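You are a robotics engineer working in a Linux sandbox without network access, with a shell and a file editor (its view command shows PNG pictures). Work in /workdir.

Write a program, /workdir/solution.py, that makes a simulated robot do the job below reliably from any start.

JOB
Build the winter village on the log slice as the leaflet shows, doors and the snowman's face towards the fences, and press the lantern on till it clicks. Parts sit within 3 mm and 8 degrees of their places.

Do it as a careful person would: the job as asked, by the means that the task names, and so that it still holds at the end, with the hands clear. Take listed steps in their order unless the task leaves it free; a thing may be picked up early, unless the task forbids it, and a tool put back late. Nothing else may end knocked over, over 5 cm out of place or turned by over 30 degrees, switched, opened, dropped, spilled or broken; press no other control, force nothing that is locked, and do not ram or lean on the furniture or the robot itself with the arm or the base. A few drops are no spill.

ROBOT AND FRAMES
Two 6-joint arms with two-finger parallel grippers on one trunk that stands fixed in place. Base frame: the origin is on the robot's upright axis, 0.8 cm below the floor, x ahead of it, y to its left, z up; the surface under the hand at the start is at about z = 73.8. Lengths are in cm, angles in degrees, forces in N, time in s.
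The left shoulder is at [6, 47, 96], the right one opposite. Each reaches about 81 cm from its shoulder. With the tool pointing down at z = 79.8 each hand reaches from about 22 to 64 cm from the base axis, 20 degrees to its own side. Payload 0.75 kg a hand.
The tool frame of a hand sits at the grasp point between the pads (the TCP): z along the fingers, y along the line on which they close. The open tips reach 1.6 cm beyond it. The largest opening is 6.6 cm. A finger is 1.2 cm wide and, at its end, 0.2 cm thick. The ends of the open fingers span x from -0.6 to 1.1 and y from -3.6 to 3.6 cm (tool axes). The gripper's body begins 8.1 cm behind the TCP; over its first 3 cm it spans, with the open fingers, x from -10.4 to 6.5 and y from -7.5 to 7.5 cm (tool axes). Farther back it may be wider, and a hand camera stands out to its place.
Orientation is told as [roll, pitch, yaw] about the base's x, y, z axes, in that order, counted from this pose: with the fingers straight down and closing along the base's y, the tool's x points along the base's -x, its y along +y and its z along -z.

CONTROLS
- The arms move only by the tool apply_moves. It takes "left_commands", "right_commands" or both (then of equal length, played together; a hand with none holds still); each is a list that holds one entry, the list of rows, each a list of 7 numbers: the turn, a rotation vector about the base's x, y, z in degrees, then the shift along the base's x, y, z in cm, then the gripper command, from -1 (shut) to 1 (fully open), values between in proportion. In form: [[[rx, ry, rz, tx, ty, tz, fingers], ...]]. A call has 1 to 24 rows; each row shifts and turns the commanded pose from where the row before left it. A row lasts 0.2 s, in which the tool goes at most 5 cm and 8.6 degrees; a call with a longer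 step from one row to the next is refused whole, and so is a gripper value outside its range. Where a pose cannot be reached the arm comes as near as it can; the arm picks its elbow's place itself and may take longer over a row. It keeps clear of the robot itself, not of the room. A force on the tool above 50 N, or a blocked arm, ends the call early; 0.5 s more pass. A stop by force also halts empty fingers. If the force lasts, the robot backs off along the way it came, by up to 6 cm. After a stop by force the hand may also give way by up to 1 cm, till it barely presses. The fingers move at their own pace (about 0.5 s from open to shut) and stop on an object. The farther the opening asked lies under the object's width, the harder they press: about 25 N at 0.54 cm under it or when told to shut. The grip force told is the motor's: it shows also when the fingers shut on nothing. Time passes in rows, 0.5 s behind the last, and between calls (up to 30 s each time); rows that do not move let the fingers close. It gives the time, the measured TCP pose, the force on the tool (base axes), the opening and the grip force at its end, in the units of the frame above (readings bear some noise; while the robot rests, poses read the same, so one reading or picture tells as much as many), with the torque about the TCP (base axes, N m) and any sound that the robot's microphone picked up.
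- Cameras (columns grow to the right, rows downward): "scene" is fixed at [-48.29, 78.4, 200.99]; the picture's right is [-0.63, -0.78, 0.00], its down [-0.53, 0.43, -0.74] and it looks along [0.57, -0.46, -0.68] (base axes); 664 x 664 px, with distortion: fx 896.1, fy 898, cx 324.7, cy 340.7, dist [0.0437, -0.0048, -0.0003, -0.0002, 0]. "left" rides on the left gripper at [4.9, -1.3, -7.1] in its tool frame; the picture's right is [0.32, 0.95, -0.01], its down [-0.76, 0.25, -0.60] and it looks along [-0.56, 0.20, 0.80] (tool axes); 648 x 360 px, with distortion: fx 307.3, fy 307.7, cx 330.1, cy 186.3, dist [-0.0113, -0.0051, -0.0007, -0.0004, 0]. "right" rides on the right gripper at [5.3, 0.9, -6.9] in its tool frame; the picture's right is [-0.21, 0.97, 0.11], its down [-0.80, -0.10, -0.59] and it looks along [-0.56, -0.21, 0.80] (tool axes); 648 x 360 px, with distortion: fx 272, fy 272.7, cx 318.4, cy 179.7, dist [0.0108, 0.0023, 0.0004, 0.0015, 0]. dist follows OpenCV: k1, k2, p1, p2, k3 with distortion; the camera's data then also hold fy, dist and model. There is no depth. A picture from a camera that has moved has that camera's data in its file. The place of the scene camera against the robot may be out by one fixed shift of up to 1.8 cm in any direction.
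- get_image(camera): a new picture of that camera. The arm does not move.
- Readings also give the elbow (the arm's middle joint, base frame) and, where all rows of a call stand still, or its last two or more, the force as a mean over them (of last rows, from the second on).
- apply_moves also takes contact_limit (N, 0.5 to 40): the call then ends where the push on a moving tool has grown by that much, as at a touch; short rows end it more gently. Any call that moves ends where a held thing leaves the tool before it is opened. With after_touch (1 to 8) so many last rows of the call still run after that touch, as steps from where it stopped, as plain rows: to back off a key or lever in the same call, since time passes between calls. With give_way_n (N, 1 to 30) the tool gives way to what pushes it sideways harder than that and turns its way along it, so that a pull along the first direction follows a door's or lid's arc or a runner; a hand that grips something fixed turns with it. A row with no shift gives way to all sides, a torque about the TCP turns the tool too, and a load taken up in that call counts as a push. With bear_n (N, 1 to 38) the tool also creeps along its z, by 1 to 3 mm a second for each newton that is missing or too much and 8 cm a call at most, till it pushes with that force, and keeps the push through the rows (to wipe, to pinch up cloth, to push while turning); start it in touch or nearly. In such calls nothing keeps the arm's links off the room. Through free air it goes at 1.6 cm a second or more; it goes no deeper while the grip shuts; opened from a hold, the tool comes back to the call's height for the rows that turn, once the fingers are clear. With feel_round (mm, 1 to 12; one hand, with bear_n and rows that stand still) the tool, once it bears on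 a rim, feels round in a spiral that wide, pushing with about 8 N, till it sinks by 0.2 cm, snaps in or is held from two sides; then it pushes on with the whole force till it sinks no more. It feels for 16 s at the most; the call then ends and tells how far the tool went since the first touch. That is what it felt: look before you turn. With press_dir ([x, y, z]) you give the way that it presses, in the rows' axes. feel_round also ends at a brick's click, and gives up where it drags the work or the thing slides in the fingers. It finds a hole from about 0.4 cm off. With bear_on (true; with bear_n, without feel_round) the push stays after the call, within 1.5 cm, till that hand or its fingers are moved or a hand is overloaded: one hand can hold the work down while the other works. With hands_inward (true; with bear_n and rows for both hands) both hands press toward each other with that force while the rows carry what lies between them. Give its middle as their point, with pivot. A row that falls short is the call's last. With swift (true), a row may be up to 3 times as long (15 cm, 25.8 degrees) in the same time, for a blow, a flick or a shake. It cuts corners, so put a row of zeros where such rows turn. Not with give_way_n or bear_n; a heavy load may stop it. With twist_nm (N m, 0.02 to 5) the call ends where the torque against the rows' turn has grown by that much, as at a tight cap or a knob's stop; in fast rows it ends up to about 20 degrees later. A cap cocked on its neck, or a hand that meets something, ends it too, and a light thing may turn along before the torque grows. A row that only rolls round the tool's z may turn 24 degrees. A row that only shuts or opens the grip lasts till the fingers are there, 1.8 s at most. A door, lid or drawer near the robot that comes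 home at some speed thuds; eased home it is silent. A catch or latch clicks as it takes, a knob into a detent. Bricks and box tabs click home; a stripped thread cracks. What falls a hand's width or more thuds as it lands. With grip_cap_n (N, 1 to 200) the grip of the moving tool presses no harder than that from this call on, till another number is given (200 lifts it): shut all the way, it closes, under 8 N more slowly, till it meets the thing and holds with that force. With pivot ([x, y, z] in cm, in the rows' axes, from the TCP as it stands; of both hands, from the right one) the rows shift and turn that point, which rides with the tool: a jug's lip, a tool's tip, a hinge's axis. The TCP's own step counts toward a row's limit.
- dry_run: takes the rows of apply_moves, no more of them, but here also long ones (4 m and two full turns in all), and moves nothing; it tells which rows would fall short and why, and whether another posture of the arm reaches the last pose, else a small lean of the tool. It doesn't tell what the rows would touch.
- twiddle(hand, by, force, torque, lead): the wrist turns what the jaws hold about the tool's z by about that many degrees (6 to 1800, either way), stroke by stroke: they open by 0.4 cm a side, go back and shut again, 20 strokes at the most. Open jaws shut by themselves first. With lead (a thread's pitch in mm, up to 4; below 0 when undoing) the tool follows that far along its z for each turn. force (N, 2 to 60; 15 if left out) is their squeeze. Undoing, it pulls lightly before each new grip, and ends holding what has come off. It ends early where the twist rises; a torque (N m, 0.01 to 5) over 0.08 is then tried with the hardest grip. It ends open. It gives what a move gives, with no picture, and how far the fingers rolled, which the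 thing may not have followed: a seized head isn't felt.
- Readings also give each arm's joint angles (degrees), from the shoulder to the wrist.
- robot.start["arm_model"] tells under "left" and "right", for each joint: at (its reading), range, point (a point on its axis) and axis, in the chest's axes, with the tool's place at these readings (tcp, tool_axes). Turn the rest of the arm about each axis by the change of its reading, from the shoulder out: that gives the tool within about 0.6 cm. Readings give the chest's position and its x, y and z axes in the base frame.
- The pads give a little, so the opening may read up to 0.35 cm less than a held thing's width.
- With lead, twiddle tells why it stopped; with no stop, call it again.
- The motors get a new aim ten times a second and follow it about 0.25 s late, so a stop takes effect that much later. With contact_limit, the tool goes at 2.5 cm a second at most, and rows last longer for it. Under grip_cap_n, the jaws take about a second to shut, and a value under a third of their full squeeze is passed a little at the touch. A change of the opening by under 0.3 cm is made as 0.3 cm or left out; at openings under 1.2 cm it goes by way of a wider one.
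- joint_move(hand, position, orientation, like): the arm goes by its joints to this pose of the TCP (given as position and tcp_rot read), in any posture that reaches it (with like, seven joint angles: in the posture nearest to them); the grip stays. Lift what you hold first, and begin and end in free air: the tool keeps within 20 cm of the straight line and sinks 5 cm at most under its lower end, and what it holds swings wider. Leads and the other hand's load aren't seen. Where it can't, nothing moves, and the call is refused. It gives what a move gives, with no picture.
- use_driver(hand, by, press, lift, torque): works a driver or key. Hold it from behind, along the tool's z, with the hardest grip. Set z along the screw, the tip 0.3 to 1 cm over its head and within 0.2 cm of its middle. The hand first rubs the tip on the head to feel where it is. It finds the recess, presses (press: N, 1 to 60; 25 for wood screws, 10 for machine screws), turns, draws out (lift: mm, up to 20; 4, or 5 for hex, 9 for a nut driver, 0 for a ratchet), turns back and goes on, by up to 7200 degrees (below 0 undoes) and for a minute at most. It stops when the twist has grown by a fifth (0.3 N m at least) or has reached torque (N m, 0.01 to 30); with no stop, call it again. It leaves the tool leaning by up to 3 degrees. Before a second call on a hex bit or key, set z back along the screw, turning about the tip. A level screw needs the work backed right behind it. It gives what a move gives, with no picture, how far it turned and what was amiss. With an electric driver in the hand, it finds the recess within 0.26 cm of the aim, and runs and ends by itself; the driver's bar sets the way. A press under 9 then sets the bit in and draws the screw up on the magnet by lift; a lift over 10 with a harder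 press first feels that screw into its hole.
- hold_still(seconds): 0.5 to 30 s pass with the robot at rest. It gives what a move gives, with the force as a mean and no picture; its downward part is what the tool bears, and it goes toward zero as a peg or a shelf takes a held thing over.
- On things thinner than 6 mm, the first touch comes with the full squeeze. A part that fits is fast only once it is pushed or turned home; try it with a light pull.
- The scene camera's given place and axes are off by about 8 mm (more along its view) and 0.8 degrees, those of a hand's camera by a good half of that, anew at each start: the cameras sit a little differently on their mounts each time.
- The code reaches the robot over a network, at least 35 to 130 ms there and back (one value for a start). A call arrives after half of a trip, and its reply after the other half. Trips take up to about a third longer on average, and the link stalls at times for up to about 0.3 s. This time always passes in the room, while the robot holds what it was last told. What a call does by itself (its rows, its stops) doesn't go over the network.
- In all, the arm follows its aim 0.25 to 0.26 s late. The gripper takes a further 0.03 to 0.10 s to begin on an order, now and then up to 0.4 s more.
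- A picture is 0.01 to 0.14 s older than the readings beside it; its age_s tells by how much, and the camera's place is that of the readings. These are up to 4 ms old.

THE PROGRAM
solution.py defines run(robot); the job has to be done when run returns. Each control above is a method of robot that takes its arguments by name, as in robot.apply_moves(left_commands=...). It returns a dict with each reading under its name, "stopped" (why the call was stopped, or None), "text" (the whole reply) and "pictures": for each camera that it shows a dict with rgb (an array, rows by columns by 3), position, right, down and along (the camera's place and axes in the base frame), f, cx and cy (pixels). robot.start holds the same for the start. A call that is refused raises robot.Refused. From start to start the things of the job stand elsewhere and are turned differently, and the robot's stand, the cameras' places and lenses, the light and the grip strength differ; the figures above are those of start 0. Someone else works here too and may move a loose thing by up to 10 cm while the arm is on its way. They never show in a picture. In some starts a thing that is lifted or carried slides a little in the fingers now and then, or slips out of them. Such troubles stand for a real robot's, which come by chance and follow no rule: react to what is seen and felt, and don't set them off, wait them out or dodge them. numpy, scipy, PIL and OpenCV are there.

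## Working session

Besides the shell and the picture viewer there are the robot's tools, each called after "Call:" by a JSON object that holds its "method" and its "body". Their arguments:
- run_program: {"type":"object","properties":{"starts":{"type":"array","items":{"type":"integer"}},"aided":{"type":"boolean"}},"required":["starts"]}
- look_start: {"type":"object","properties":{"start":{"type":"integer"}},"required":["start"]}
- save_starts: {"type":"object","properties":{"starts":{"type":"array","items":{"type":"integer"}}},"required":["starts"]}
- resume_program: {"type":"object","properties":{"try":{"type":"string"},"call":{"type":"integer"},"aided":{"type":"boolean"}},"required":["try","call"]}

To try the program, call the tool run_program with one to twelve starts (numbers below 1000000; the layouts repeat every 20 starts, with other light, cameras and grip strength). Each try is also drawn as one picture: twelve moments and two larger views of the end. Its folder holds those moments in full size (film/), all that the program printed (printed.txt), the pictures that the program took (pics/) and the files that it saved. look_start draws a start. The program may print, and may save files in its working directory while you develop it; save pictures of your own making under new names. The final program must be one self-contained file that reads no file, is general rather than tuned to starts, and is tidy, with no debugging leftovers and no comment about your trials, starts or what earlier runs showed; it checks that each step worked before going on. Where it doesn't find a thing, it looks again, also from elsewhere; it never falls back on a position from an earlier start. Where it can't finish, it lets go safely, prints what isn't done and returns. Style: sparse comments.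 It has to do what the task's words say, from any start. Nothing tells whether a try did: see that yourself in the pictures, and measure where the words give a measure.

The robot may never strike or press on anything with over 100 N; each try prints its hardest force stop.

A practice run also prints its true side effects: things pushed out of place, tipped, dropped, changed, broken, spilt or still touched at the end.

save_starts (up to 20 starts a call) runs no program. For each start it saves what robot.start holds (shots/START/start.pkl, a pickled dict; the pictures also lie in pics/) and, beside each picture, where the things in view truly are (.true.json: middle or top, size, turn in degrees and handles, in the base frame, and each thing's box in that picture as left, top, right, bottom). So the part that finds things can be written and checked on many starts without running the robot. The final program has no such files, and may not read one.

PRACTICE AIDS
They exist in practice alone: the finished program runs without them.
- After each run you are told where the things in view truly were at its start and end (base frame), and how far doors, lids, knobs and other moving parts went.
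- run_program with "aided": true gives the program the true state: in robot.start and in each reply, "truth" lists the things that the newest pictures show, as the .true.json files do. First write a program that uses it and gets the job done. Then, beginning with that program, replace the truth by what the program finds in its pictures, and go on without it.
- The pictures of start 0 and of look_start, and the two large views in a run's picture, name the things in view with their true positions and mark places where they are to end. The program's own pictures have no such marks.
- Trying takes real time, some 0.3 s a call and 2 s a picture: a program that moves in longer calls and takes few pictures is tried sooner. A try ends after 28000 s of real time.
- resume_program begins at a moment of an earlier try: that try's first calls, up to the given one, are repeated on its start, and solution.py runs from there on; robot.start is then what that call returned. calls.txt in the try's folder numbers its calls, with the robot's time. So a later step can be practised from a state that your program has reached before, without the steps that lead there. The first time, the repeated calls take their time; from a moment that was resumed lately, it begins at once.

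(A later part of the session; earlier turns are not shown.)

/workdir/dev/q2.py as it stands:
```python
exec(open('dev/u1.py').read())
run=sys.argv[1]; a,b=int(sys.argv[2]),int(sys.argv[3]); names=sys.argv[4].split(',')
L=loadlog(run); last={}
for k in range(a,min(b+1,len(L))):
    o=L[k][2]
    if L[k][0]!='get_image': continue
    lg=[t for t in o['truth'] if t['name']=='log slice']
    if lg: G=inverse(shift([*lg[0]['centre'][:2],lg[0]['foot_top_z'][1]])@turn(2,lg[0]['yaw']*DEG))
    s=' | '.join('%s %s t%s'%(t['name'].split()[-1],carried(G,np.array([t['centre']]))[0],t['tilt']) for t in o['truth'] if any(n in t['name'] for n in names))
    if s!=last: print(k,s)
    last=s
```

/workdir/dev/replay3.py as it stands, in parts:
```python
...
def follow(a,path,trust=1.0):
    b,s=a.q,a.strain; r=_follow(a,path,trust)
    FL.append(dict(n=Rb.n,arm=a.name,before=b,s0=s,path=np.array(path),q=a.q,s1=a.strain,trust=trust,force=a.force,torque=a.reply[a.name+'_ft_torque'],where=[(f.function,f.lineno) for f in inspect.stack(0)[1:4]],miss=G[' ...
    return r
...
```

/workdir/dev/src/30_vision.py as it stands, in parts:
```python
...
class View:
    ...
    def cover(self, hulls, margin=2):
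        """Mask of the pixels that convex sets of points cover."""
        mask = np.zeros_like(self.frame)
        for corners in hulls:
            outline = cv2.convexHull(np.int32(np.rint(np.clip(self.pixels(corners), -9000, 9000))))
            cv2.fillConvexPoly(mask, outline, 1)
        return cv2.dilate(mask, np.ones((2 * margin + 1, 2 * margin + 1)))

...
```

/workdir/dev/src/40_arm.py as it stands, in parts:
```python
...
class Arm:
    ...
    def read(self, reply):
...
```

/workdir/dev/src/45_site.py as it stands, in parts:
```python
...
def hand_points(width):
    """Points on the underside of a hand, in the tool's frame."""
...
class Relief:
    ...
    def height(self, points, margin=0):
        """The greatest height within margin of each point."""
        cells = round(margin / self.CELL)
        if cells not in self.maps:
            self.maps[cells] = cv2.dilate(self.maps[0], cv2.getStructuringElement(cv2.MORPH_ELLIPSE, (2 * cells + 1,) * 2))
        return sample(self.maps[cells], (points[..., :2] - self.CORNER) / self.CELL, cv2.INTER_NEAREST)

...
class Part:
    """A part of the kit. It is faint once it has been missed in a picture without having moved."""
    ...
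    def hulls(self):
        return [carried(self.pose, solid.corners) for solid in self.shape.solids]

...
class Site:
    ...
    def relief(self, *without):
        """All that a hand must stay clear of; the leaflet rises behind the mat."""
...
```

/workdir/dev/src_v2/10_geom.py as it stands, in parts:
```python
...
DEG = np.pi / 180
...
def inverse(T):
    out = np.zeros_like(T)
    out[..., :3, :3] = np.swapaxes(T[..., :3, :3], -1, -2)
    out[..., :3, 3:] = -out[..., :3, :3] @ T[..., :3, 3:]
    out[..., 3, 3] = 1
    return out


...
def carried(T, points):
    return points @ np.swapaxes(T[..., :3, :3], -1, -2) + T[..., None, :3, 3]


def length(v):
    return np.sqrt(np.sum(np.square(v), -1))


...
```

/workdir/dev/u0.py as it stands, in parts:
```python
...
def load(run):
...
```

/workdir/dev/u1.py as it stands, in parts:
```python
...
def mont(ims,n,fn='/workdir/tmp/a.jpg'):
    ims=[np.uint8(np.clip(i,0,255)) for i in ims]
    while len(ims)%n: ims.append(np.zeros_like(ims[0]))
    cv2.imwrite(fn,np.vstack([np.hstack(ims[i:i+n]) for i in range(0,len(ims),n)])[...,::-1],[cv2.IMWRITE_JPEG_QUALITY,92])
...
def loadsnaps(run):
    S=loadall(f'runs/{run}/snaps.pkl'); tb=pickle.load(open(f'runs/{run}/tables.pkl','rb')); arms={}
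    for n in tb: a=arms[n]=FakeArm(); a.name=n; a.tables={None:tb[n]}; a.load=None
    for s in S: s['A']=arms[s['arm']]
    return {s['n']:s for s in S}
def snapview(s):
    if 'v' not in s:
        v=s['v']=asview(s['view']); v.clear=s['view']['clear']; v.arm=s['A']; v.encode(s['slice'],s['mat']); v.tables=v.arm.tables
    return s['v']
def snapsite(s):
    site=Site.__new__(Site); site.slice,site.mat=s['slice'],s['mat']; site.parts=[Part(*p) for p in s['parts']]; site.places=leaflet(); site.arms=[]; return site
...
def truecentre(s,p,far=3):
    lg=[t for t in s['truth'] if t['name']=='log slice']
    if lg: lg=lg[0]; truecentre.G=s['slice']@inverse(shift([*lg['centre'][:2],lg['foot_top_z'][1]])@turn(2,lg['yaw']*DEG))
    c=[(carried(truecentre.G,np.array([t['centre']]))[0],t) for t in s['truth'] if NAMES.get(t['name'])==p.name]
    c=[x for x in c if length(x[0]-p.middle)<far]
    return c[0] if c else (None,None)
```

```bash
cd /workdir && python3 - <<'EOF'
exec(open('dev/u1.py').read())
S=loadsnaps('014_start36')
for n in (588,597,615,624):
    s=S[n]; site=snapsite(s); rel=site.relief(site.parts[s['load']]); P=hand_points(s['view']['width']); W=carried(s['view']['tool'],P)
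    for m in (0.2,0.6,1.4):
        g=W[:,2]-rel.height(W,m); i=g.argmin(); print(n,m,g[i].round(2),P[i],carried(inverse(site.slice),W[i][None]))
ims=[S[n]['view']['rgb'][::-1,::-1] for n in (578,584,588,597)]
mont(ims,2)
EOF
ls runs/014_start36 runs/014_start36/film
```

```text
588 0.2 -4.86 [-0.07 -1.96  1.6 ] [[5.76 6.67 2.24]]
588 0.6 -4.86 [-0.07 -1.96  1.6 ] [[5.76 6.67 2.24]]
588 1.4 -4.86 [-0.07 -1.96  1.6 ] [[5.76 6.67 2.24]]
597 0.2 -5.28 [-12.8   2.8  -9.5] [[18.17 -5.56  1.82]]
597 0.6 -5.28 [-12.8   2.8  -9.5] [[18.17 -5.56  1.82]]
597 1.4 -5.28 [-12.8   2.8  -9.5] [[18.17 -5.56  1.82]]
615 0.2 -5.46 [-12.8   2.8  -9.5] [[18.27 -5.47  1.65]]
615 0.6 -5.46 [-12.8   2.8  -9.5] [[18.27 -5.47  1.65]]
615 1.4 -5.46 [-12.8   2.8  -9.5] [[18.27 -5.47  1.65]]
624 0.2 -5.28 [-12.8   2.8  -9.5] [[18.27 -5.58  1.81]]
624 0.6 -5.28 [-12.8   2.8  -9.5] [[18.27 -5.58  1.81]]
624 1.4 -5.28 [-12.8   2.8  -9.5] [[18.27 -5.58  1.81]]
runs/014_start36:
calls.txt
film
film.png
follow.pkl
log.pkl
notes.txt
pics
printed.txt
snaps.pkl
solution.py
tables.pkl

runs/014_start36/film:
00_0s.png
01_52s.png
02_89s.png
03_146s.png
04_215s.png
05_335s.png
06_470s.png
07_689s.png
08_809s.png
09_1000s.png
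10_1178s.png
11_1409s.png
```

View /workdir/tmp/a.jpg

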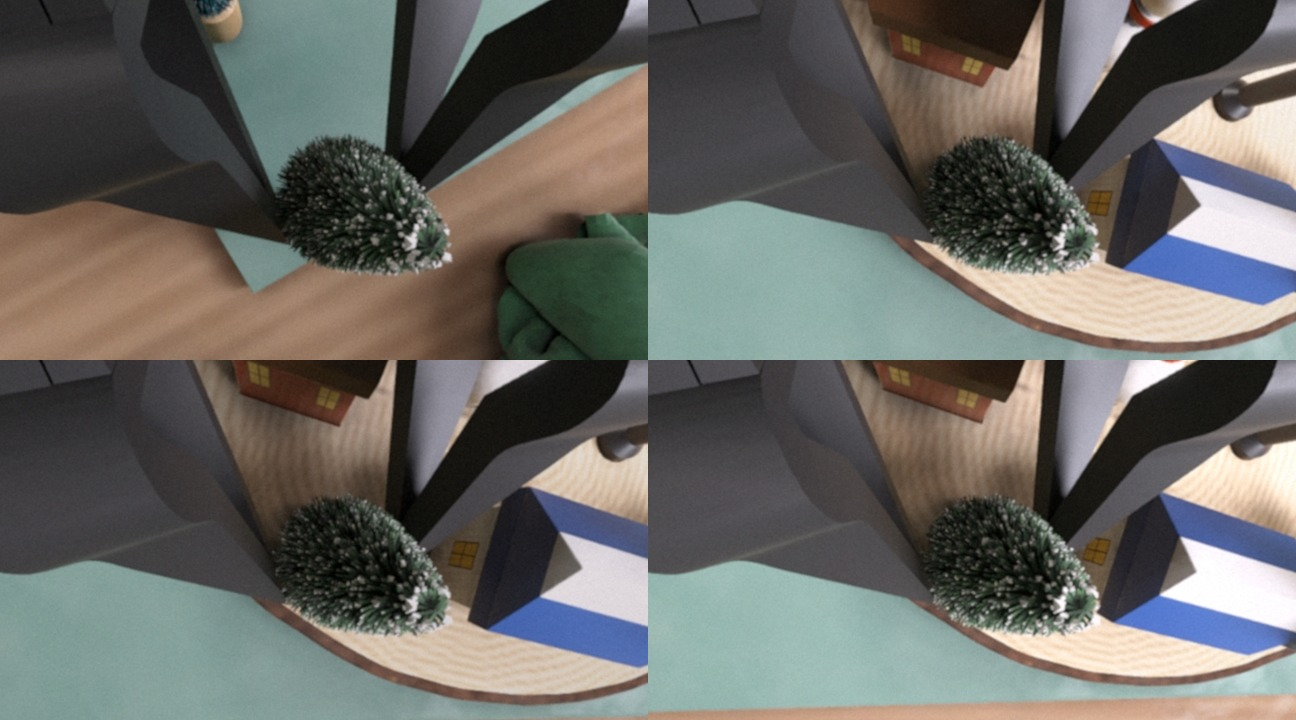

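```bash
cd /workdir && cat > dev/q9.py <<'EOF'
exec(open('dev/u1.py').read())
import os
for run in sys.argv[1:]:
    S=loadsnaps(run); keys=sorted(S); prev=None; line=''
    for i,n in enumerate(keys):
        s=S[n]
        if s['truth']: 
            try: truecentre(s,Part('fir',np.eye(4)))
            except Exception: pass
        if s['load'] is None or s['parts'][s['load']][0] not in('fir','spruce'):
            if line: print(line)
            line=''; prev=None; continue
        nx=S[keys[i+1]]; hold=nx['hold'] if nx['arm']==s['arm'] else s['hold']
        p=Part(s['parts'][s['load']][0],s['view']['tool']@hold); v=snapview(s)
        c,t=truecentre(s,p)
        g=v.smooth.mean(2); g=g-cv2.GaussianBlur(g,(0,0),3); m=(cv2.erode(v.cover(p.hulls()[1:],0),np.ones((15,15)))&v.clear)>0
        cor=np.corrcoef(g[m],prev[m])[0,1] if prev is not None else 0
        if prev is None: line=f'{run[9:]} {n} {p.name} lean {np.arcsin(-inverse(hold)[2,0])/DEG:.0f}:'
        prev=g
        d=(p.middle-c)*10 if c is not None else np.full(3,np.nan)
        line+=f' {cor:.2f}/{length(d[:2]):.0f},{d[2]:.0f}'+('*' if length((hold-s['hold'])[:3,3])>.1 else '')
EOF
python3 dev/q9.py $(ls runs | grep 014_); python3 - <<'EOF'
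exec(open('/workdir/dev/u1.py').read())
S=loadsnaps('014_start36')
for n in (588,597,615,624):
    s=S[n]; site=snapsite(s); site.places=[]; rel=site.relief(site.parts[s['load']]); P=hand_points(s['view']['width']); W=carried(s['view']['tool'],P)
    for m in (0.2,0.6,1.4):
        g=W[:,2]-rel.height(W,m); i=g.argmin(); print(n,m,g[i].round(2),P[i],carried(inverse(site.slice),W[i][None]))
EOF
```

```text
22 534 fir lean 5: 0.00/3,1 0.78/1,-1 0.95/0,-1 0.96/1,-1 0.64/2,-1
22 562 fir lean -30: 0.00/5,-2 0.86/2,1* 0.98/2,-3* 0.98/2,-2 0.92/2,-0* 0.98/2,0 0.98/2,-1 0.91/0,-1
22 597 spruce lean 5: 0.00/0,1 0.69/0,0 0.92/1,-0 0.94/1,0 0.73/1,-0
22 623 spruce lean 6: 0.00/0,-1 0.71/2,-0 0.91/0,-0 0.97/0,-0 0.72/3,-0
23 565 fir lean 5: 0.00/1,2 0.72/1,1 0.98/1,1 0.98/1,0 0.87/2,1
23 592 fir lean 24: 0.00/2,-0 0.59/0,0 0.92/0,-1 0.93/1,-0 0.89/1,1*
23 619 spruce lean -0: 0.00/1,0 0.70/1,1 0.88/1,1 0.93/1,1 0.87/1,0
23 647 spruce lean 6: 0.00/1,0 0.77/1,0 0.94/1,1 0.97/1,-3* 0.72/2,-3 0.84/2,-3 0.95/2,-2 0.97/2,-3 0.26/2,-3 0.80/2,-2 0.93/2,-2 0.95/2,-2 0.79/2,-2
25 637 fir lean 5: 0.00/2,1 0.91/1,1 0.94/2,0 0.96/1,0 0.70/0,2* 0.95/1,2 0.95/1,0 0.91/1,1
25 672 fir lean -31: 0.00/4,-1* 0.86/1,-1 0.99/2,-1 0.99/1,-2 0.93/1,-1
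25 701 spruce lean -0: 0.00/2,1 0.62/2,-0 0.83/2,0 0.89/1,0 0.80/1,1
25 729 spruce lean 15: 0.00/1,0 0.73/1,1 0.93/1,-0 0.95/0,0 0.74/3,0 0.94/1,-0 0.94/1,0 0.86/1,0
28 628 fir lean 25: 0.00/1,1* 0.71/0,1 0.93/0,1 0.93/1,0 0.69/2,-0
28 654 fir lean 6: 0.00/0,1 0.86/0,0 0.97/1,1 0.98/1,1 0.88/1,1
28 681 spruce lean 10: 0.00/2,-1 0.66/2,-1 0.91/1,-0 0.94/1,-0 -0.06/1,-1* 0.94/1,-1 0.96/1,-1 -0.05/0,-1* 0.89/1,0 0.92/1,0 -0.05/1,-1
28 724 spruce lean 5: 0.00/4,1 0.83/1,1 0.93/0,2 0.96/1,1 0.67/1,1
30 587 fir lean 5: 0.00/1,1 0.73/1,1 0.98/1,0 0.99/1,0 0.74/1,1
30 615 fir lean 1: 0.00/2,0 0.74/0,0 0.97/1,0
30 640 fir lean 20: 0.00/2,1 0.69/1,-0 0.86/1,-0 0.91/1,-0 0.45/1,-1
30 666 spruce lean 0: 0.00/1,-0 0.76/2,-1 0.92/1,-0 0.95/0,-1 0.89/2,-1
30 692 spruce lean 20: 0.00/2,-0 0.73/2,-0 0.90/1,0 0.95/2,0 0.80/1,-0
32 574 fir lean 5: 0.00/2,1* 0.78/1,1 0.96/0,1 0.96/1,1 0.83/2,1
32 602 fir lean 20: 0.00/1,-0* 0.63/1,-1 0.81/1,-0 0.87/1,-1 0.72/0,-0
32 630 spruce lean 5: 0.00/4,1 0.70/1,-1* 0.95/1,-1 0.94/1,-2 0.57/2,-2 0.85/2,-2 0.84/1,-2 0.66/1,-1
32 667 spruce lean 19: 0.00/5,0 0.72/2,0 0.91/1,-0 0.96/1,0 0.82/1,-0
33 609 fir lean 6: 0.00/1,0 0.85/1,0 0.98/1,2* 0.99/0,2 0.03/1,2
33 683 fir lean -30: 0.00/1,-0 0.79/2,0* 0.99/2,-1 0.99/2,-2* 0.90/2,-3
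33 712 spruce lean -0: 0.00/1,0 0.65/1,1 0.94/1,1 0.96/1,0 0.84/1,-0 0.94/0,0 0.97/0,1 0.64/2,0
33 747 spruce lean 0: 0.00/2,0 0.77/1,-0 0.93/1,0
33 769 spruce lean 1: 0.00/1,-0 0.71/2,-0 0.87/1,0
33 793 spruce lean 20: 0.00/2,-0 0.74/1,-0 0.93/1,-1 0.95/1,-0 0.57/2,-0
34 612 fir lean 5: 0.00/0,1 0.70/0,0 0.96/1,0 0.98/1,1 0.62/1,0
34 640 fir lean 35: 0.00/1,-1 0.75/0,-1 0.86/1,-1 0.95/2,0 0.34/2,-0
34 667 spruce lean 7: 0.00/5,-3* 0.71/0,-2* 0.76/1,-1 0.95/0,-1 0.57/4,-2
34 696 spruce lean 29: 0.00/1,-0 0.59/2,-1 0.90/1,-1 0.96/0,-0 0.73/3,-0
36 551 fir lean 6: 0.00/1,0* 0.88/1,1 0.98/0,1 0.99/1,-0 0.93/1,-0
36 578 fir lean -40: 0.00/4,-1 0.84/2,0 0.99/1,-1 0.99/2,-2* 0.45/3,-2 0.96/3,-8* 0.96/3,-7 0.99/3,-8 0.95/3,-7 0.95/3,-7 0.99/3,-8 0.99/4,-7 0.92/3,-8 0.99/2,-8 0.99/2,-8 0.95/3,-8 0.95/2,-8 0.99/2,-8 0.99/2,-8 0.91/3,-14*
36 670 fir lean -45: 0.00/1,-1 0.62/2,1 0.97/1,0 0.97/2,1
36 721 fir lean 26: 0.00/1,-0* 0.82/1,-1 0.96/2,-0 0.97/2,-1 0.83/2,-1 0.95/2,-1 0.97/2,-1 0.85/1,-1
36 756 spruce lean -1: 0.00/1,1 0.67/1,1 0.91/1,2 0.93/1,2 0.86/0,1
36 785 spruce lean 20: 0.00/1,0 0.58/1,-2* 0.94/2,-1 0.96/2,-1 0.44/4,-1* 0.89/4,-2 0.97/2,-2 0.96/2,-1 0.51/4,-1 0.84/4,-1 0.94/2,-1 0.94/2,-1 0.49/2,-2
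37 750 fir lean 6: 0.00/4,-3* 0.89/3,-4 0.97/3,-4 0.98/3,-4 0.36/1,1* 0.94/1,1 0.98/1,1 0.97/1,1 0.87/1,0
37 787 fir lean 9: 0.00/2,1 0.91/1,1 0.97/1,1
37 811 fir lean 15: 0.00/0,1 0.74/1,1 0.94/1,1 0.93/1,1 -0.03/1,0
37 839 spruce lean 0: 0.00/1,-1* 0.68/2,0 0.84/1,1 0.93/0,-0 0.88/0,2*
37 865 spruce lean -0: 0.00/3,1 0.67/1,0 0.98/1,1 0.98/2,0 0.95/1,1*
38 507 fir lean 6: 0.00/1,0 0.88/1,0 0.98/1,-0 0.98/0,2* 0.51/2,2
38 536 fir lean 34: 0.00/2,-0 0.67/1,0 0.87/0,0 0.91/1,-1 -0.00/1,-0*
38 564 spruce lean -0: 0.00/2,-0 0.75/1,-1 0.93/1,0 0.96/1,-1 0.87/3,-1 0.94/2,0 0.96/1,0 0.77/0,-0
38 601 spruce lean 6: 0.00/3,-3* 0.76/1,-0* 0.96/1,-1 0.97/1,-1 0.76/0,-0
39 692 fir lean 5: 0.00/2,-0 0.83/0,0 0.97/1,0 0.97/1,0 0.84/0,-0
39 719 fir lean 20: 0.00/5,-0 0.73/2,-1 0.90/2,0 0.94/2,-0 0.27/2,1* 0.89/3,0 0.94/2,1 0.95/1,1 0.81/1,-0
39 760 spruce lean 7: 0.00/4,-1* 0.76/1,-1 0.82/2,0* 0.93/2,0 0.77/1,-0
39 788 spruce lean -1: 0.00/4,2 0.75/2,2 0.99/1,1 0.99/2,2 0.96/3,-1*
588 0.2 0.27 [-2.04 -2.33 -4.  ] [[8.01 2.01 5.18]]
588 0.6 -0.49 [-2.04 -2.33 -4.  ] [[8.01 2.01 5.18]]
588 1.4 -0.87 [-2.04 -2.33 -4.  ] [[8.01 2.01 5.18]]
597 0.2 0.59 [-2.04 -2.33 -4.  ] [[7.97 1.85 5.49]]
597 0.6 -0.18 [-2.04 -2.33 -4.  ] [[7.97 1.85 5.49]]
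597 1.4 -0.56 [-2.04 -2.33 -4.  ] [[7.97 1.85 5.49]]
615 0.2 0.43 [-2.04 -2.33 -4.  ] [[8.07 1.93 5.34]]
615 0.6 -0.33 [-2.04 -2.33 -4.  ] [[8.07 1.93 5.34]]
615 1.4 -0.71 [-2.04 -2.33 -4.  ] [[8.07 1.93 5.34]]
624 0.2 0.2 [-2.04 -2.33 -4.  ] [[8.03 1.77 5.49]]
624 0.6 -0.18 [-2.04 -2.33 -4.  ] [[8.03 1.77 5.49]]
624 1.4 -0.56 [-2.04 -2.33 -4.  ] [[8.03 1.77 5.49]]
```

```bash
cd /workdir && dev/nt 014_start28 676 712 | cut -c1-150; dev/nt 014_start38 536 546 | cut -c1-150;  dev/nt 014_start39 719 740 | cut -c1-150; dev/nt 014_start37 745 772 | cut -c1-150
```

```text
 676 track spruce met 0.78 judge 2.18 [ 0.08 0.06 0.39 -0.17 -0.26 -0.18]
 678 gripped 2.47 miss [-0.49 0.12 -2.56] [-0.12 -0.32 0.81]
 681 hold met 0.82 slid 0.76 w 2.47 [ 0.14 0.16 -0.04 -0.14 0.06 -0.06] [ 0.52 0.68 -0.15 0.16 -0.12 -0.56]
 683 hold met 0.85 slid 0.78 w 2.45 [-0.37 -0.1 0.03 -0.33 0.08 -0.03] [-0.71 -0.53 -0.04 -0.08 0.07 0.08]
 685 hold met 0.75 slid 0.72 w 2.45 [ 0.46 -0.26 -0.17 -0.33 0.01 -0.04] [-0.19 -0.37 -0.02 0.2 -0.16 -1.16]
 687 hold met 0.67 slid 0.71 w 2.45 [-0.22 0.16 0.07 -0.31 -0.1 -0.06] [ 0.2 -0.88 -0.08 -0.13 -0.05 0.1 ]
 688 at mouth [-2.44 -2.65 3.69] [ 0.11 -0.86 0.81] way [0.14 0.99] [-0.03 0.1 -0.07]
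 689 slid in [ 1.66 2.4 -1.88] [ 3.8 -5.3 6.9]
 691 hold met 0.64 slid 0.72 w 2.45 [-0.17 0.72 -0.05 1.12 0.03 0.15] [ 0.4 1.49 -0.21 0.18 0. 0.24]
 691 SLID
 693 hold met 0.73 slid 0.73 w 2.45 [ 0.26 -0.06 -0.17 -0.06 -0.01 0.05] [-0. 0.41 -0.15 0.01 0.02 0.12]
 695 hold met 0.64 slid 0.64 w 2.45 [-0.35 -0.11 0.16 0.04 -0.08 -0.01] [-0.47 -0.28 0.05 0.18 -0.11 -1.12]
 695 at mouth [-0.81 -0.51 3.61] [-0.81 -0.51 3.61] way [ 0.99 -0.14] [ 0.46 -0.45 -0.12]
 696 slid in [ 1.63 1.36 -1.99] [ 2.1 -1.3 5.3]
 697 pushed [ 2.13 2.43 -2.07] [ 4.1 -4.6 5.8]
 699 hold met 0.53 slid 0.74 w 2.45 [ 0.13 0.5 -0.03 1.34 0.08 -0.05] [-1.3 2.62 0.17 0.91 0.02 -1.33]
 699 SLID
 701 hold met 0.77 slid 0.74 w 2.45 [-0.38 0.3 0.27 0.09 0.11 -0.15] [ 0.23 1.23 -0.47 0.4 -0.21 -1.29]
 703 hold met 0.63 slid 0.56 w 2.45 [-0.37 0.09 0.35 0.14 0.08 -0.13] [-0.73 -4.81 -0.03 -0.36 0. -0.63]
 703 at mouth [ 0.65 -0.09 6.2 ] [ 0.65 -0.09 6.2 ] way [-0.99 0.14] [-0.22 -0.27 -0.3 ]
 704 slid in [-0.17 0.67 -2.71] [ 2.9 -5.4 4.8]
 705 pushed [-1.34 -1.05 -4.75] [-9.4 11.5 3.1]
 706 down [-0.64 -0.52 -0.65] [-10.5 15.9 4.2]
 707 hold met 0.54 slid 0.54 w 2.45 [-0.25 -0.35 0.21 0.17 -0.04 -0.07] [ 0.03 -2.6 0.03 -0.67 -0.19 -2.04]
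 707 RESULT spruce attempt 2
 536 hold met 0.70 slid 0.71 w 2.92 [-0.19 -0.64 0.22 0.17 0. 0.04] [ 0.11 -0.58 0.06 -0.1 -0.08 0.63]
 538 hold met 0.67 slid 0.65 w 2.92 [-0.23 -0.64 0.24 0.14 -0.03 0.03] [ 0.24 -1.95 -0.11 -0.16 -0.13 0.71]
 540 hold met 0.67 slid 0.70 w 2.92 [-0.1 -0.78 0.16 0.17 -0.13 -0.03] [ 0.1 -0.63 0.06 0.24 0.06 0.62]
 542 hold met 0.68 slid 0.71 w 2.92 [-0.17 -0.97 0.23 0.18 0.01 -0. ] [ 0.23 -1.93 -0.11 -0.94 -0.03 0.91]
 543 at mouth [-0.35 2.24 6.47] [0.18 1.72 4.92] way [-0.55 -0.83] [ 0.21 -0.53 -0.14]
 544 slid in [ 1.07 -1.42 -5.27] [8. 5.9 4. ]
 545 down [ 1.04 -1.8 0.6 ] [-14.6 -13.9 3.2]
 546 hold met 0.67 slid 0.75 w 2.92 [-0.46 -0.68 0.51 0.11 0.07 0.04] [ 0.03 -1.56 -0.01 -0.94 0.08 0.94]
 546 SLID
 546 RESULT fir attempt 0
 719 hold met 0.72 slid 0.74 w 3.49 [-0.31 0.08 0.2 -0.22 0.27 -0.08] [-0.08 -0.12 0.05 0.01 0.05 -0.18]
 719 SLID
 721 hold met 0.78 slid 0.77 w 3.49 [ 0.07 -0. -0.09 -0.02 0.01 -0.11] [ 0.04 -0.11 -0.09 0.02 0. -0.25]
 723 hold met 0.77 slid 0.79 w 3.49 [ 0.26 0.09 -0.27 -0.01 -0.08 -0.05] [ 0.05 -0.15 -0.06 0.01 0.02 -0.31]
 725 hold met 0.68 slid 0.68 w 3.49 [ 0.28 0.19 -0.29 0.06 -0.11 -0.1 ] [ 0.03 -0.1 -0.28 0.07 -0. -0.44]
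 725 at mouth [ 0.73 -1.05 1.81] [ 0.73 -1.05 1.81] way [ 0.97 -0.26] [-0.49 0.4 0.05]
 726 slid in [-0.38 0.33 -1.03] [15.7 15.5 7.1]
 727 pushed [1.25 0.43 0.21] [-13.6 -12.1 4.1]
 728 wiggled [ 0.11 -0.26 -3.38] [20.1 16.8 -5.1]
 729 down [-0.53 0.06 5.14] [-21. -19.6 7.2]
 730 wiggled [-1.81 1.9 -3.68] [17. 13.9 -2.9]
 731 hold met 0.58 slid 0.68 w 3.49 [ 0.3 0.19 -0.06 -0.04 -0.12 -0.15] [ 0.06 0.4 -0.3 0.52 0.07 -0.95]
 731 SLID
 733 hold met 0.78 slid 0.78 w 3.49 [-0.08 -0. 0.02 -0.02 0.01 0.09] [-0.05 0.05 -0.01 -0.01 -0. 0.11]
 735 hold met 0.77 slid 0.76 w 3.49 [-0.05 -0.09 0. -0.06 0.02 0.08] [-0.17 0.12 -0.09 -0.02 0.01 0.2 ]
 737 hold met 0.75 slid 0.73 w 3.49 [-0.01 -0. 0.07 -0.05 0.03 0.07] [-0.12 0.16 -0.18 -0.02 -0.03 0.34]
 738 at mouth [-0.17 0.63 6.58] [-2.31 2.66 7.24] way [-0.26 -0.97] [ 0.58 -0.64 -0.14]
 739 slid in [ 1.28 0.27 -0.59] [-12.6 -14.7 4.3]
 740 pushed [-0.47 0.43 -1.24] [-2.6 -2.5 4.2]
 746 track fir met 0.72 judge 1.32 [ 0.01 0. -0.63 -0.3 -0.12 -0.58]
 747 gripped 3.57 miss [ 0.98 -0.69 -1.11] [ 0.35 -0.67 -0.76]
 750 hold met 0.71 slid 0.77 w 3.57 [ 0.14 0.26 0.01 -0.17 0.09 0.09] [ 0.61 0.85 -0.1 -0.94 0.18 3.68]
 750 SLID
 752 hold met 0.61 slid 0.63 w 3.57 [-1.2 -0.12 0.19 -0.01 0.1 -0.07] [ 0.07 -1.35 0.02 1.16 -0.25 -4.83]
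 754 hold met 0.62 slid 0.67 w 3.57 [-1.43 0.03 0.28 0.23 -0.02 -0.08] [ 0.38 -0.75 -0.06 0.53 -0.02 -2.38]
 756 hold met 0.67 slid 0.68 w 3.57 [-1.39 0.09 0.25 0.06 0.08 -0.12] [ 0.4 -1.76 -0.11 1.07 -0.3 -4.61]
 756 at mouth [ 0.22 -0.2 5.07] [ 0.22 -0.2 5.07] way [-0.25 0.97] [ 0.15 0.07 -0.12]
 757 slid in [ 0.73 3.22 -3.33] [ 0.7 -0.8 3.8]
 758 down [0.87 5.43 3.49] [10.4 -3.9 2.4]
 759 wiggled [ 1.68 7.26 -4.45] [ 6.8 -1.8 1.4]
 760 hold met 0.57 slid 0.70 w 3.57 [-1.5 0.03 0.3 -0.03 -0.32 -0.06] [ 0.31 -0.21 0. 1.91 0.11 -5.17]
 760 SLID
 762 hold met 0.76 slid 0.77 w 3.57 [ 0.24 -0.16 -0.01 0.02 0.08 -0.04] [-0.08 -0.29 0.02 -0.11 0.02 0.24]
 764 hold met 0.78 slid 0.81 w 3.57 [ 0.19 -0.06 0. 0.05 0.01 -0.06] [-0.11 -0.29 0.01 -0.06 0.03 0.15]
 766 hold met 0.84 slid 0.80 w 3.57 [ 0.19 -0.17 -0.01 0. 0.04 -0.05] [-0.05 0.13 0.04 -0.01 0.06 0.28]
 766 at mouth [ 0.3 -0.25 4.14] [ 0.3 -0.25 4.14] way [-0.97 -0.25] [-0.15 -0.02 -0.22]
 767 slid in [-0.32 0.2 -1.93] [-2.8 -1.4 3.6]
 768 pushed [-0.35 -0.05 -3.03] [-4.7 0.1 4.3]
 769 down [-0.31 0.04 -0.01] [-10. 4.1 5.1]
 770 hold met 0.74 slid 0.77 w 3.57 [ 0.29 0.05 -0.04 -0.06 -0. -0.09] [-0.19 -1.7 0.03 -1.02 -0.03 0.09]
 770 RESULT fir attempt 1
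```

```bash
cd /workdir && dev/nt 014_start39 380 520 | grep -v "hold met\|slice 0" | cut -c1-130; python3 dev/q2.py 014_start39 386 480 body | cut -c1-100 | paste - - - | head -20
```

```text
 380 track spire met 0.90 judge 2.20 [-2.57 -1.04 -2.26 -0.85 1.97 -0.27]
 380 sits spire [ 0.15 0.09 -0.84] tilt 0.58 turned 2.03
 380 PLAN snowman body right cost 2.99 grip 0 lean 15.00 
 383 track snowman body met 0.87 judge 1.57 [-0.06 -0.04 -0.31 0.48 0.01 0.08]
 385 track snowman body met 0.80 judge 1.14 [-0.02 -0.07 -0.12 0.03 0.17 0.02]
 387 track snowman body met 0.82 judge 1.40 [-0.1 -0.13 -0.02 0.62 -0.13 -0.46]
 388 gripped 3.30 miss [ 0.35 -0.62 -0.87] [ 0.06 -1.16 -0.16]
 393 SLID
 397 at mouth [-0.13 0.85 5.08] [-0.13 0.85 5.08] way [0.11 0.99] [ 0.12 -0.24 0.02]
 398 slid in [-2.26 0.77 -2.22] [ 8. 10.1 13.1]
 399 pushed [-2.16 0.58 -2.42] [ 8.3 11. 10.1]
 400 down [-2.28 0.84 4.95] [12.6 13.9 2.1]
 401 wiggled [-3.32 2.33 -2.09] [11.9 16.2 1.9]
 409 at mouth [-1.46 0.14 5.1 ] [-0.76 -0.08 2.11] way [-0.11 -0.99] [0.1 0.15 0.2 ]
 410 slid in [-0.86 -0.08 -1.98] [3.8 3.7 5.3]
 411 pushed [-1.28 -0.09 -2.37] [-0.5 -1.9 3.1]
 412 wiggled [-1.57 1.2 -3.24] [13.8 19.8 -3.4]
 413 down [-3.05 3.12 6.55] [-14.2 -18.1 7.2]
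 420 at mouth [-1.13 0.41 5.94] [-1.13 0.41 5.94] way [ 0.99 -0.11] [ 0.19 -0.28 0.48]
 421 slid in [-1.22 0.1 -2.66] [2.9 4.8 4.6]
 422 pushed [-0.88 -0.08 -2.66] [-8.9 -9.6 2.2]
 423 wiggled [-1.1 0.02 -4.16] [13.8 19.8 -4.7]
 424 down [-2.64 1.21 6.49] [-16.5 -21.9 7.9]
 431 at mouth [-0.98 -0.26 4.76] [-0.98 -0.26 4.76] way [0.11 0.99] [0.03 0.26 0.14]
 432 slid in [-2.05 1.42 -1.37] [-12.4 -12.6 6.7]
 433 pushed [-2.13 1.47 -1.46] [ -8.3 -10.4 8.9]
 435 SLID
 439 at mouth [0.27 0.3 2.72] [0.27 0.3 2.72] way [-0.11 -0.99] [-0.43 0.02 -0.33]
 440 slid in [-0.83 0.01 -1.71] [5.8 5.3 5.9]
 441 pushed [-1.46 -0.76 -1.37] [-10.8 -14.9 3.7]
 442 wiggled [-0.85 0.58 -4.25] [15.1 18.2 -3.3]
 443 down [-2.52 1.38 5.99] [-15.7 -19.5 6.8]
 450 at mouth [-0.88 0.51 3.14] [-0.88 0.51 3.14] way [ 0.99 -0.11] [-0.36 0.05 0.27]
 451 slid in [ 0.73 -0.9 -0.35] [-5.1 -6.2 8.6]
 452 pushed [-0.04 0.26 -0.61] [-0.9 0.3 4.5]
 453 wiggled [-1.53 0.42 -4.29] [16. 20.2 -6.6]
 454 down [-2.3 1.18 5.02] [-12.9 -17. 6.6]
 455 wiggled [-3.05 2.12 -1.56] [12.1 15.6 1.9]
 458 SLID
 463 at mouth [-1.62 1.27 6.12] [-0.73 0. 1.72] way [0.11 0.99] [ 0.22 -0.14 0.33]
 464 slid in [-1.62 3.44 -0.32] [3.8 5.4 6.3]
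 465 pushed [-0.17 6.63 -0.43] [ 9.3 9.5 10.2]
 471 at mouth [-0.67 -0.4 2.97] [-0.67 -0.4 2.97] way [-0.11 -0.99] [-0.22 -0.08 0.42]
 472 slid in [-1.29 0.34 -2.55] [3.6 2.4 5.1]
 473 pushed [-1.53 0.36 -2.36] [-4. -5.8 3.1]
 474 wiggled [-0.99 1.27 -3.29] [13. 17.2 -3.3]
 475 down [-1.99 2.1 5.8 ] [-15.6 -18.3 7.7]
 476 RESULT snowman body attempt 9
 482 touched 0.62 [-10.2 -4.2 9.1]
 488 track snowman body met 0.82 judge 1.33 [ 0.16 -0.12 -0.27 -0.81 -0.03 0.24]
 488 sits snowman body [309.63 42.49 -16.43] tilt 0.38 turned 2.44
 494 PLAN snowman body right cost 3.04 grip 0 lean 15.00 
 496 track snowman body met 0.87 judge 1.60 [-0.14 0.05 -0.5 0.08 0.1 0.26]
 498 track snowman body met 0.83 judge 1.13 [-0.15 -0.02 0.35 -0.04 -0.09 0.09]
 500 track snowman body met 0.75 judge 1.03 [-0.08 0.04 0.13 0.37 0.1 -0.32]
 502 gripped 3.30 miss [3.01 1.3 0.65] [1.71 0.55 2.1 ]
 511 at mouth [-0.6 0.21 3.07] [-0.6 0.21 3.07] way [-0.11 -0.99] [-0.27 0.12 -0.1 ]
 512 slid in [-0.42 0.56 -2.83] [-4.3 -6.2 3.8]
 513 pushed [-0.85 0.33 -3.39] [-12.4 -15.4 1.8]
 514 down [-0.79 0.54 -0.97] [-15.1 -17.3 2.7]
 515 RESULT snowman body attempt 0
387 body [34.67  2.11 -0.1 ] t0	391 body [34.47  2.1   3.5 ] t1	393 body [ 3.34 -2.44  6.5 ] t4
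395 body [ 3.74 -2.04  3.6 ] t3	397 body [ 3.63 -1.84  2.9 ] t4	402 body [ 3.43 -1.74  2.3 ] t1
404 body [ 3.82 -1.33  5.  ] t4	406 body [ 3.53 -1.54  4.1 ] t5	408 body [ 3.53 -1.84  2.9 ] t5
414 body [ 3.43 -1.54  2.3 ] t2	416 body [ 3.03 -1.85  5.1 ] t5	418 body [ 3.33 -1.84  3.7 ] t5
420 body [ 3.43 -1.84  3.  ] t5	425 body [ 3.33 -1.84  2.3 ] t2	427 body [ 3.44 -2.54  5.  ] t4
429 body [ 3.54 -2.34  4.1 ] t4	431 body [ 3.44 -2.04  2.9 ] t4	435 body [ 3.52 -1.14  5.1 ] t4
437 body [ 3.43 -1.44  4.  ] t4	439 body [ 3.53 -1.64  2.7 ] t4	444 body [ 3.33 -1.74  2.2 ] t1
446 body [ 2.73 -1.85  5.2 ] t5	448 body [ 3.03 -1.75  4.  ] t5	450 body [ 3.23 -1.84  2.7 ] t4
456 body [ 3.23 -1.74  2.3 ] t0	458 body [ 3.55 -2.74  5.  ] t4	460 body [ 3.44 -2.54  3.9 ] t4
462 body [ 3.34 -2.04  3.  ] t4	467 body [ 3.72 -1.14  5.3 ] t4	469 body [ 3.63 -1.54  4.  ] t4
471 body [ 3.63 -1.74  2.7 ] t5	476 body [ 3.53 -1.74  2.2 ] t1	478 body [34.77  1.91  3.  ] t1
480 body [34.78  1.71  0.5 ] t1		
```

```bash
cd /workdir && cat > dev/q10.py <<'EOF'
import glob,re,sys,pickle,numpy as np,os
np.set_printoptions(precision=1,suppress=True,linewidth=220); D=180/np.pi
rows=[]
for d in sorted(glob.glob(f'runs/{sys.argv[1]}_*')):
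    F={f['n']:f for f in pickle.load(open(d+'/follow.pkl','rb'))} if os.path.exists(d+'/follow.pkl') else {}
    for l in open(d+'/notes.txt'):
        w=l.split()
        if 'PLAN' in l: name=l.split('PLAN')[1].split('cost')[0]
        m=re.search(r'(slid in|pushed|wiggled|pecked|down) \[(.*?)\]',l)
        if m:
            v=np.array(m[2].split(),float)
            if m[1]=='down':
                f=F.get(int(w[0])); rows.append((d[14:],w[0],name,last,v,(f['path'][-1]-f['before'])[:5]*D if f else np.zeros(5),f['before'][2]*D if f else 0))
            last=v
print(len(rows),'downs; stuck >2.5:',sum(r[4][2]>2.5 for r in rows))
for r in rows:
    if r[4][2]>2.5 and len(sys.argv)>2: print(*r[:6],round(r[6]))
E=np.array([[r[5][2],r[4][2]>2.5,r[5][1]] for r in rows])
for a,b in zip([-20,-6,-4,-2,0,2,4],[-6,-4,-2,0,2,4,20]):
    m=(E[:,0]>=a)&(E[:,0]<b); print('elbow',a,b,m.sum(),E[m,1].sum())
print('shoulder up',(E[:,2]<0).sum(),E[E[:,2]<0,1].sum())
EOF
python3 dev/q10.py 014 v
```

```text
232 downs; stuck >2.5: 24
23 389  snowman body right  [-1.1  0.8 -2.8] [-1.9  0.7  5.3] [-1.3  3.5 -5.6  3.7  4.8] 46
23 504  lantern left  [-0.1 -0.2 -2.5] [1.  1.7 5. ] [ 0.   0.7  0.3 -0.  -1. ] 88
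23 515  lantern left  [ 0.7 -0.2 -2.3] [1.9 1.7 4.8] [-0.1  0.7  0.5  0.4 -1.2] 88
23 655  spruce left  [ 1.3  2.7 -3.3] [2.7 3.6 4.2] [-1.  -1.8  5.1  2.7 -6.4] 77
23 666  spruce left  [ 2.8 -0.5 -2.9] [ 3.8 -0.1  4.6] [ 1.7 -0.9  3.3 -4.  -4.7] 78
33 692  fir right  [-1.5  1.5 -3.1] [-1.5  1.1  3.3] [-0.7 -3.4  9.2  4.  -8.3] 37
34 125  fence left  [ 1.3  3.6 -2.8] [2.1 4.3 6.1] [ -1.3  -5.7  12.2   2.7 -12.6] 56
34 678  spruce left  [-0.1  2.1 -2.9] [0.1 2.6 4.6] [-1.1 -2.   5.6  2.8 -7.2] 76
36 417  snowman head right  [-0.4  0.5 -5.5] [-1.6  2.1  2.5] [ 0.   0.   0.7 -0.3 -0.8] 42
36 500  lantern left  [-0.9  0.4 -2.6] [1.9 3.4 4.8] [-0.1  0.7  0.3 -0.1 -0.9] 84
36 587  fir right  [-0.9  1.5 -3.8] [-2.7  3.6  7. ] [ 1.1 -0.6  3.7 -7.2 -3.2] 39
36 596  fir right  [-2.5  1.2 -2.5] [-4.3  2.4  7.3] [-0.6 -2.6  7.8 -3.1 -7.7] 41
36 614  fir right  [-0.8  3.4 -3.4] [-3.7  3.1  5.9] [ 1.3 -0.5  4.  -9.8 -3.1] 45
36 623  fir right  [-2.4  1.  -3.4] [-4.1  1.3  7.6] [-0.5 -2.9  8.3 -4.  -8. ] 40
36 794  spruce right  [-2.8  1.6 -2.3] [-3.9  2.8  5.2] [-0.9 -2.6  7.2  2.  -7.8] 51
36 806  spruce right  [-1.2  2.2 -2.2] [-1.9  2.   4.9] [ 1.5 -1.   4.1 -5.7 -4.7] 55
37 758  fir left  [ 0.7  3.2 -3.3] [0.9 5.4 3.5] [-1.1 -1.6  4.6  2.3 -6.4] 88
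39 400  snowman body right  [-2.2  0.6 -2.4] [-2.3  0.8  5. ] [ 1.4 -2.4  6.2 -4.1 -6.3] 44
39 413  snowman body right  [-1.6  1.2 -3.2] [-3.   3.1  6.5] [-1.4  2.3 -3.5  4.3  3.3] 53
39 424  snowman body right  [-1.1  0.  -4.2] [-2.6  1.2  6.5] [ 0.8  3.6 -7.  -3.5  6.5] 57
39 443  snowman body right  [-0.8  0.6 -4.2] [-2.5  1.4  6. ] [-1.3  2.6 -4.3  4.1  4. ] 54
39 454  snowman body right  [-1.5  0.4 -4.3] [-2.3  1.2  5. ] [ 0.8  3.9 -7.6 -3.5  7.2] 57
39 475  snowman body right  [-1.   1.3 -3.3] [-2.   2.1  5.8] [-1.2  2.6 -4.2  3.9  4.2] 58
39 729  fir right  [ 0.1 -0.3 -3.4] [-0.5  0.1  5.1] [ 0.8  4.5 -8.6 -3.5  7.3] 50
elbow -20 -6 34 3.0
elbow -6 -4 16 3.0
elbow -4 -2 13 1.0
elbow -2 0 18 0.0
elbow 0 2 49 4.0
elbow 2 4 15 2.0
elbow 4 20 87 11.0
shoulder up 114 13.0
```

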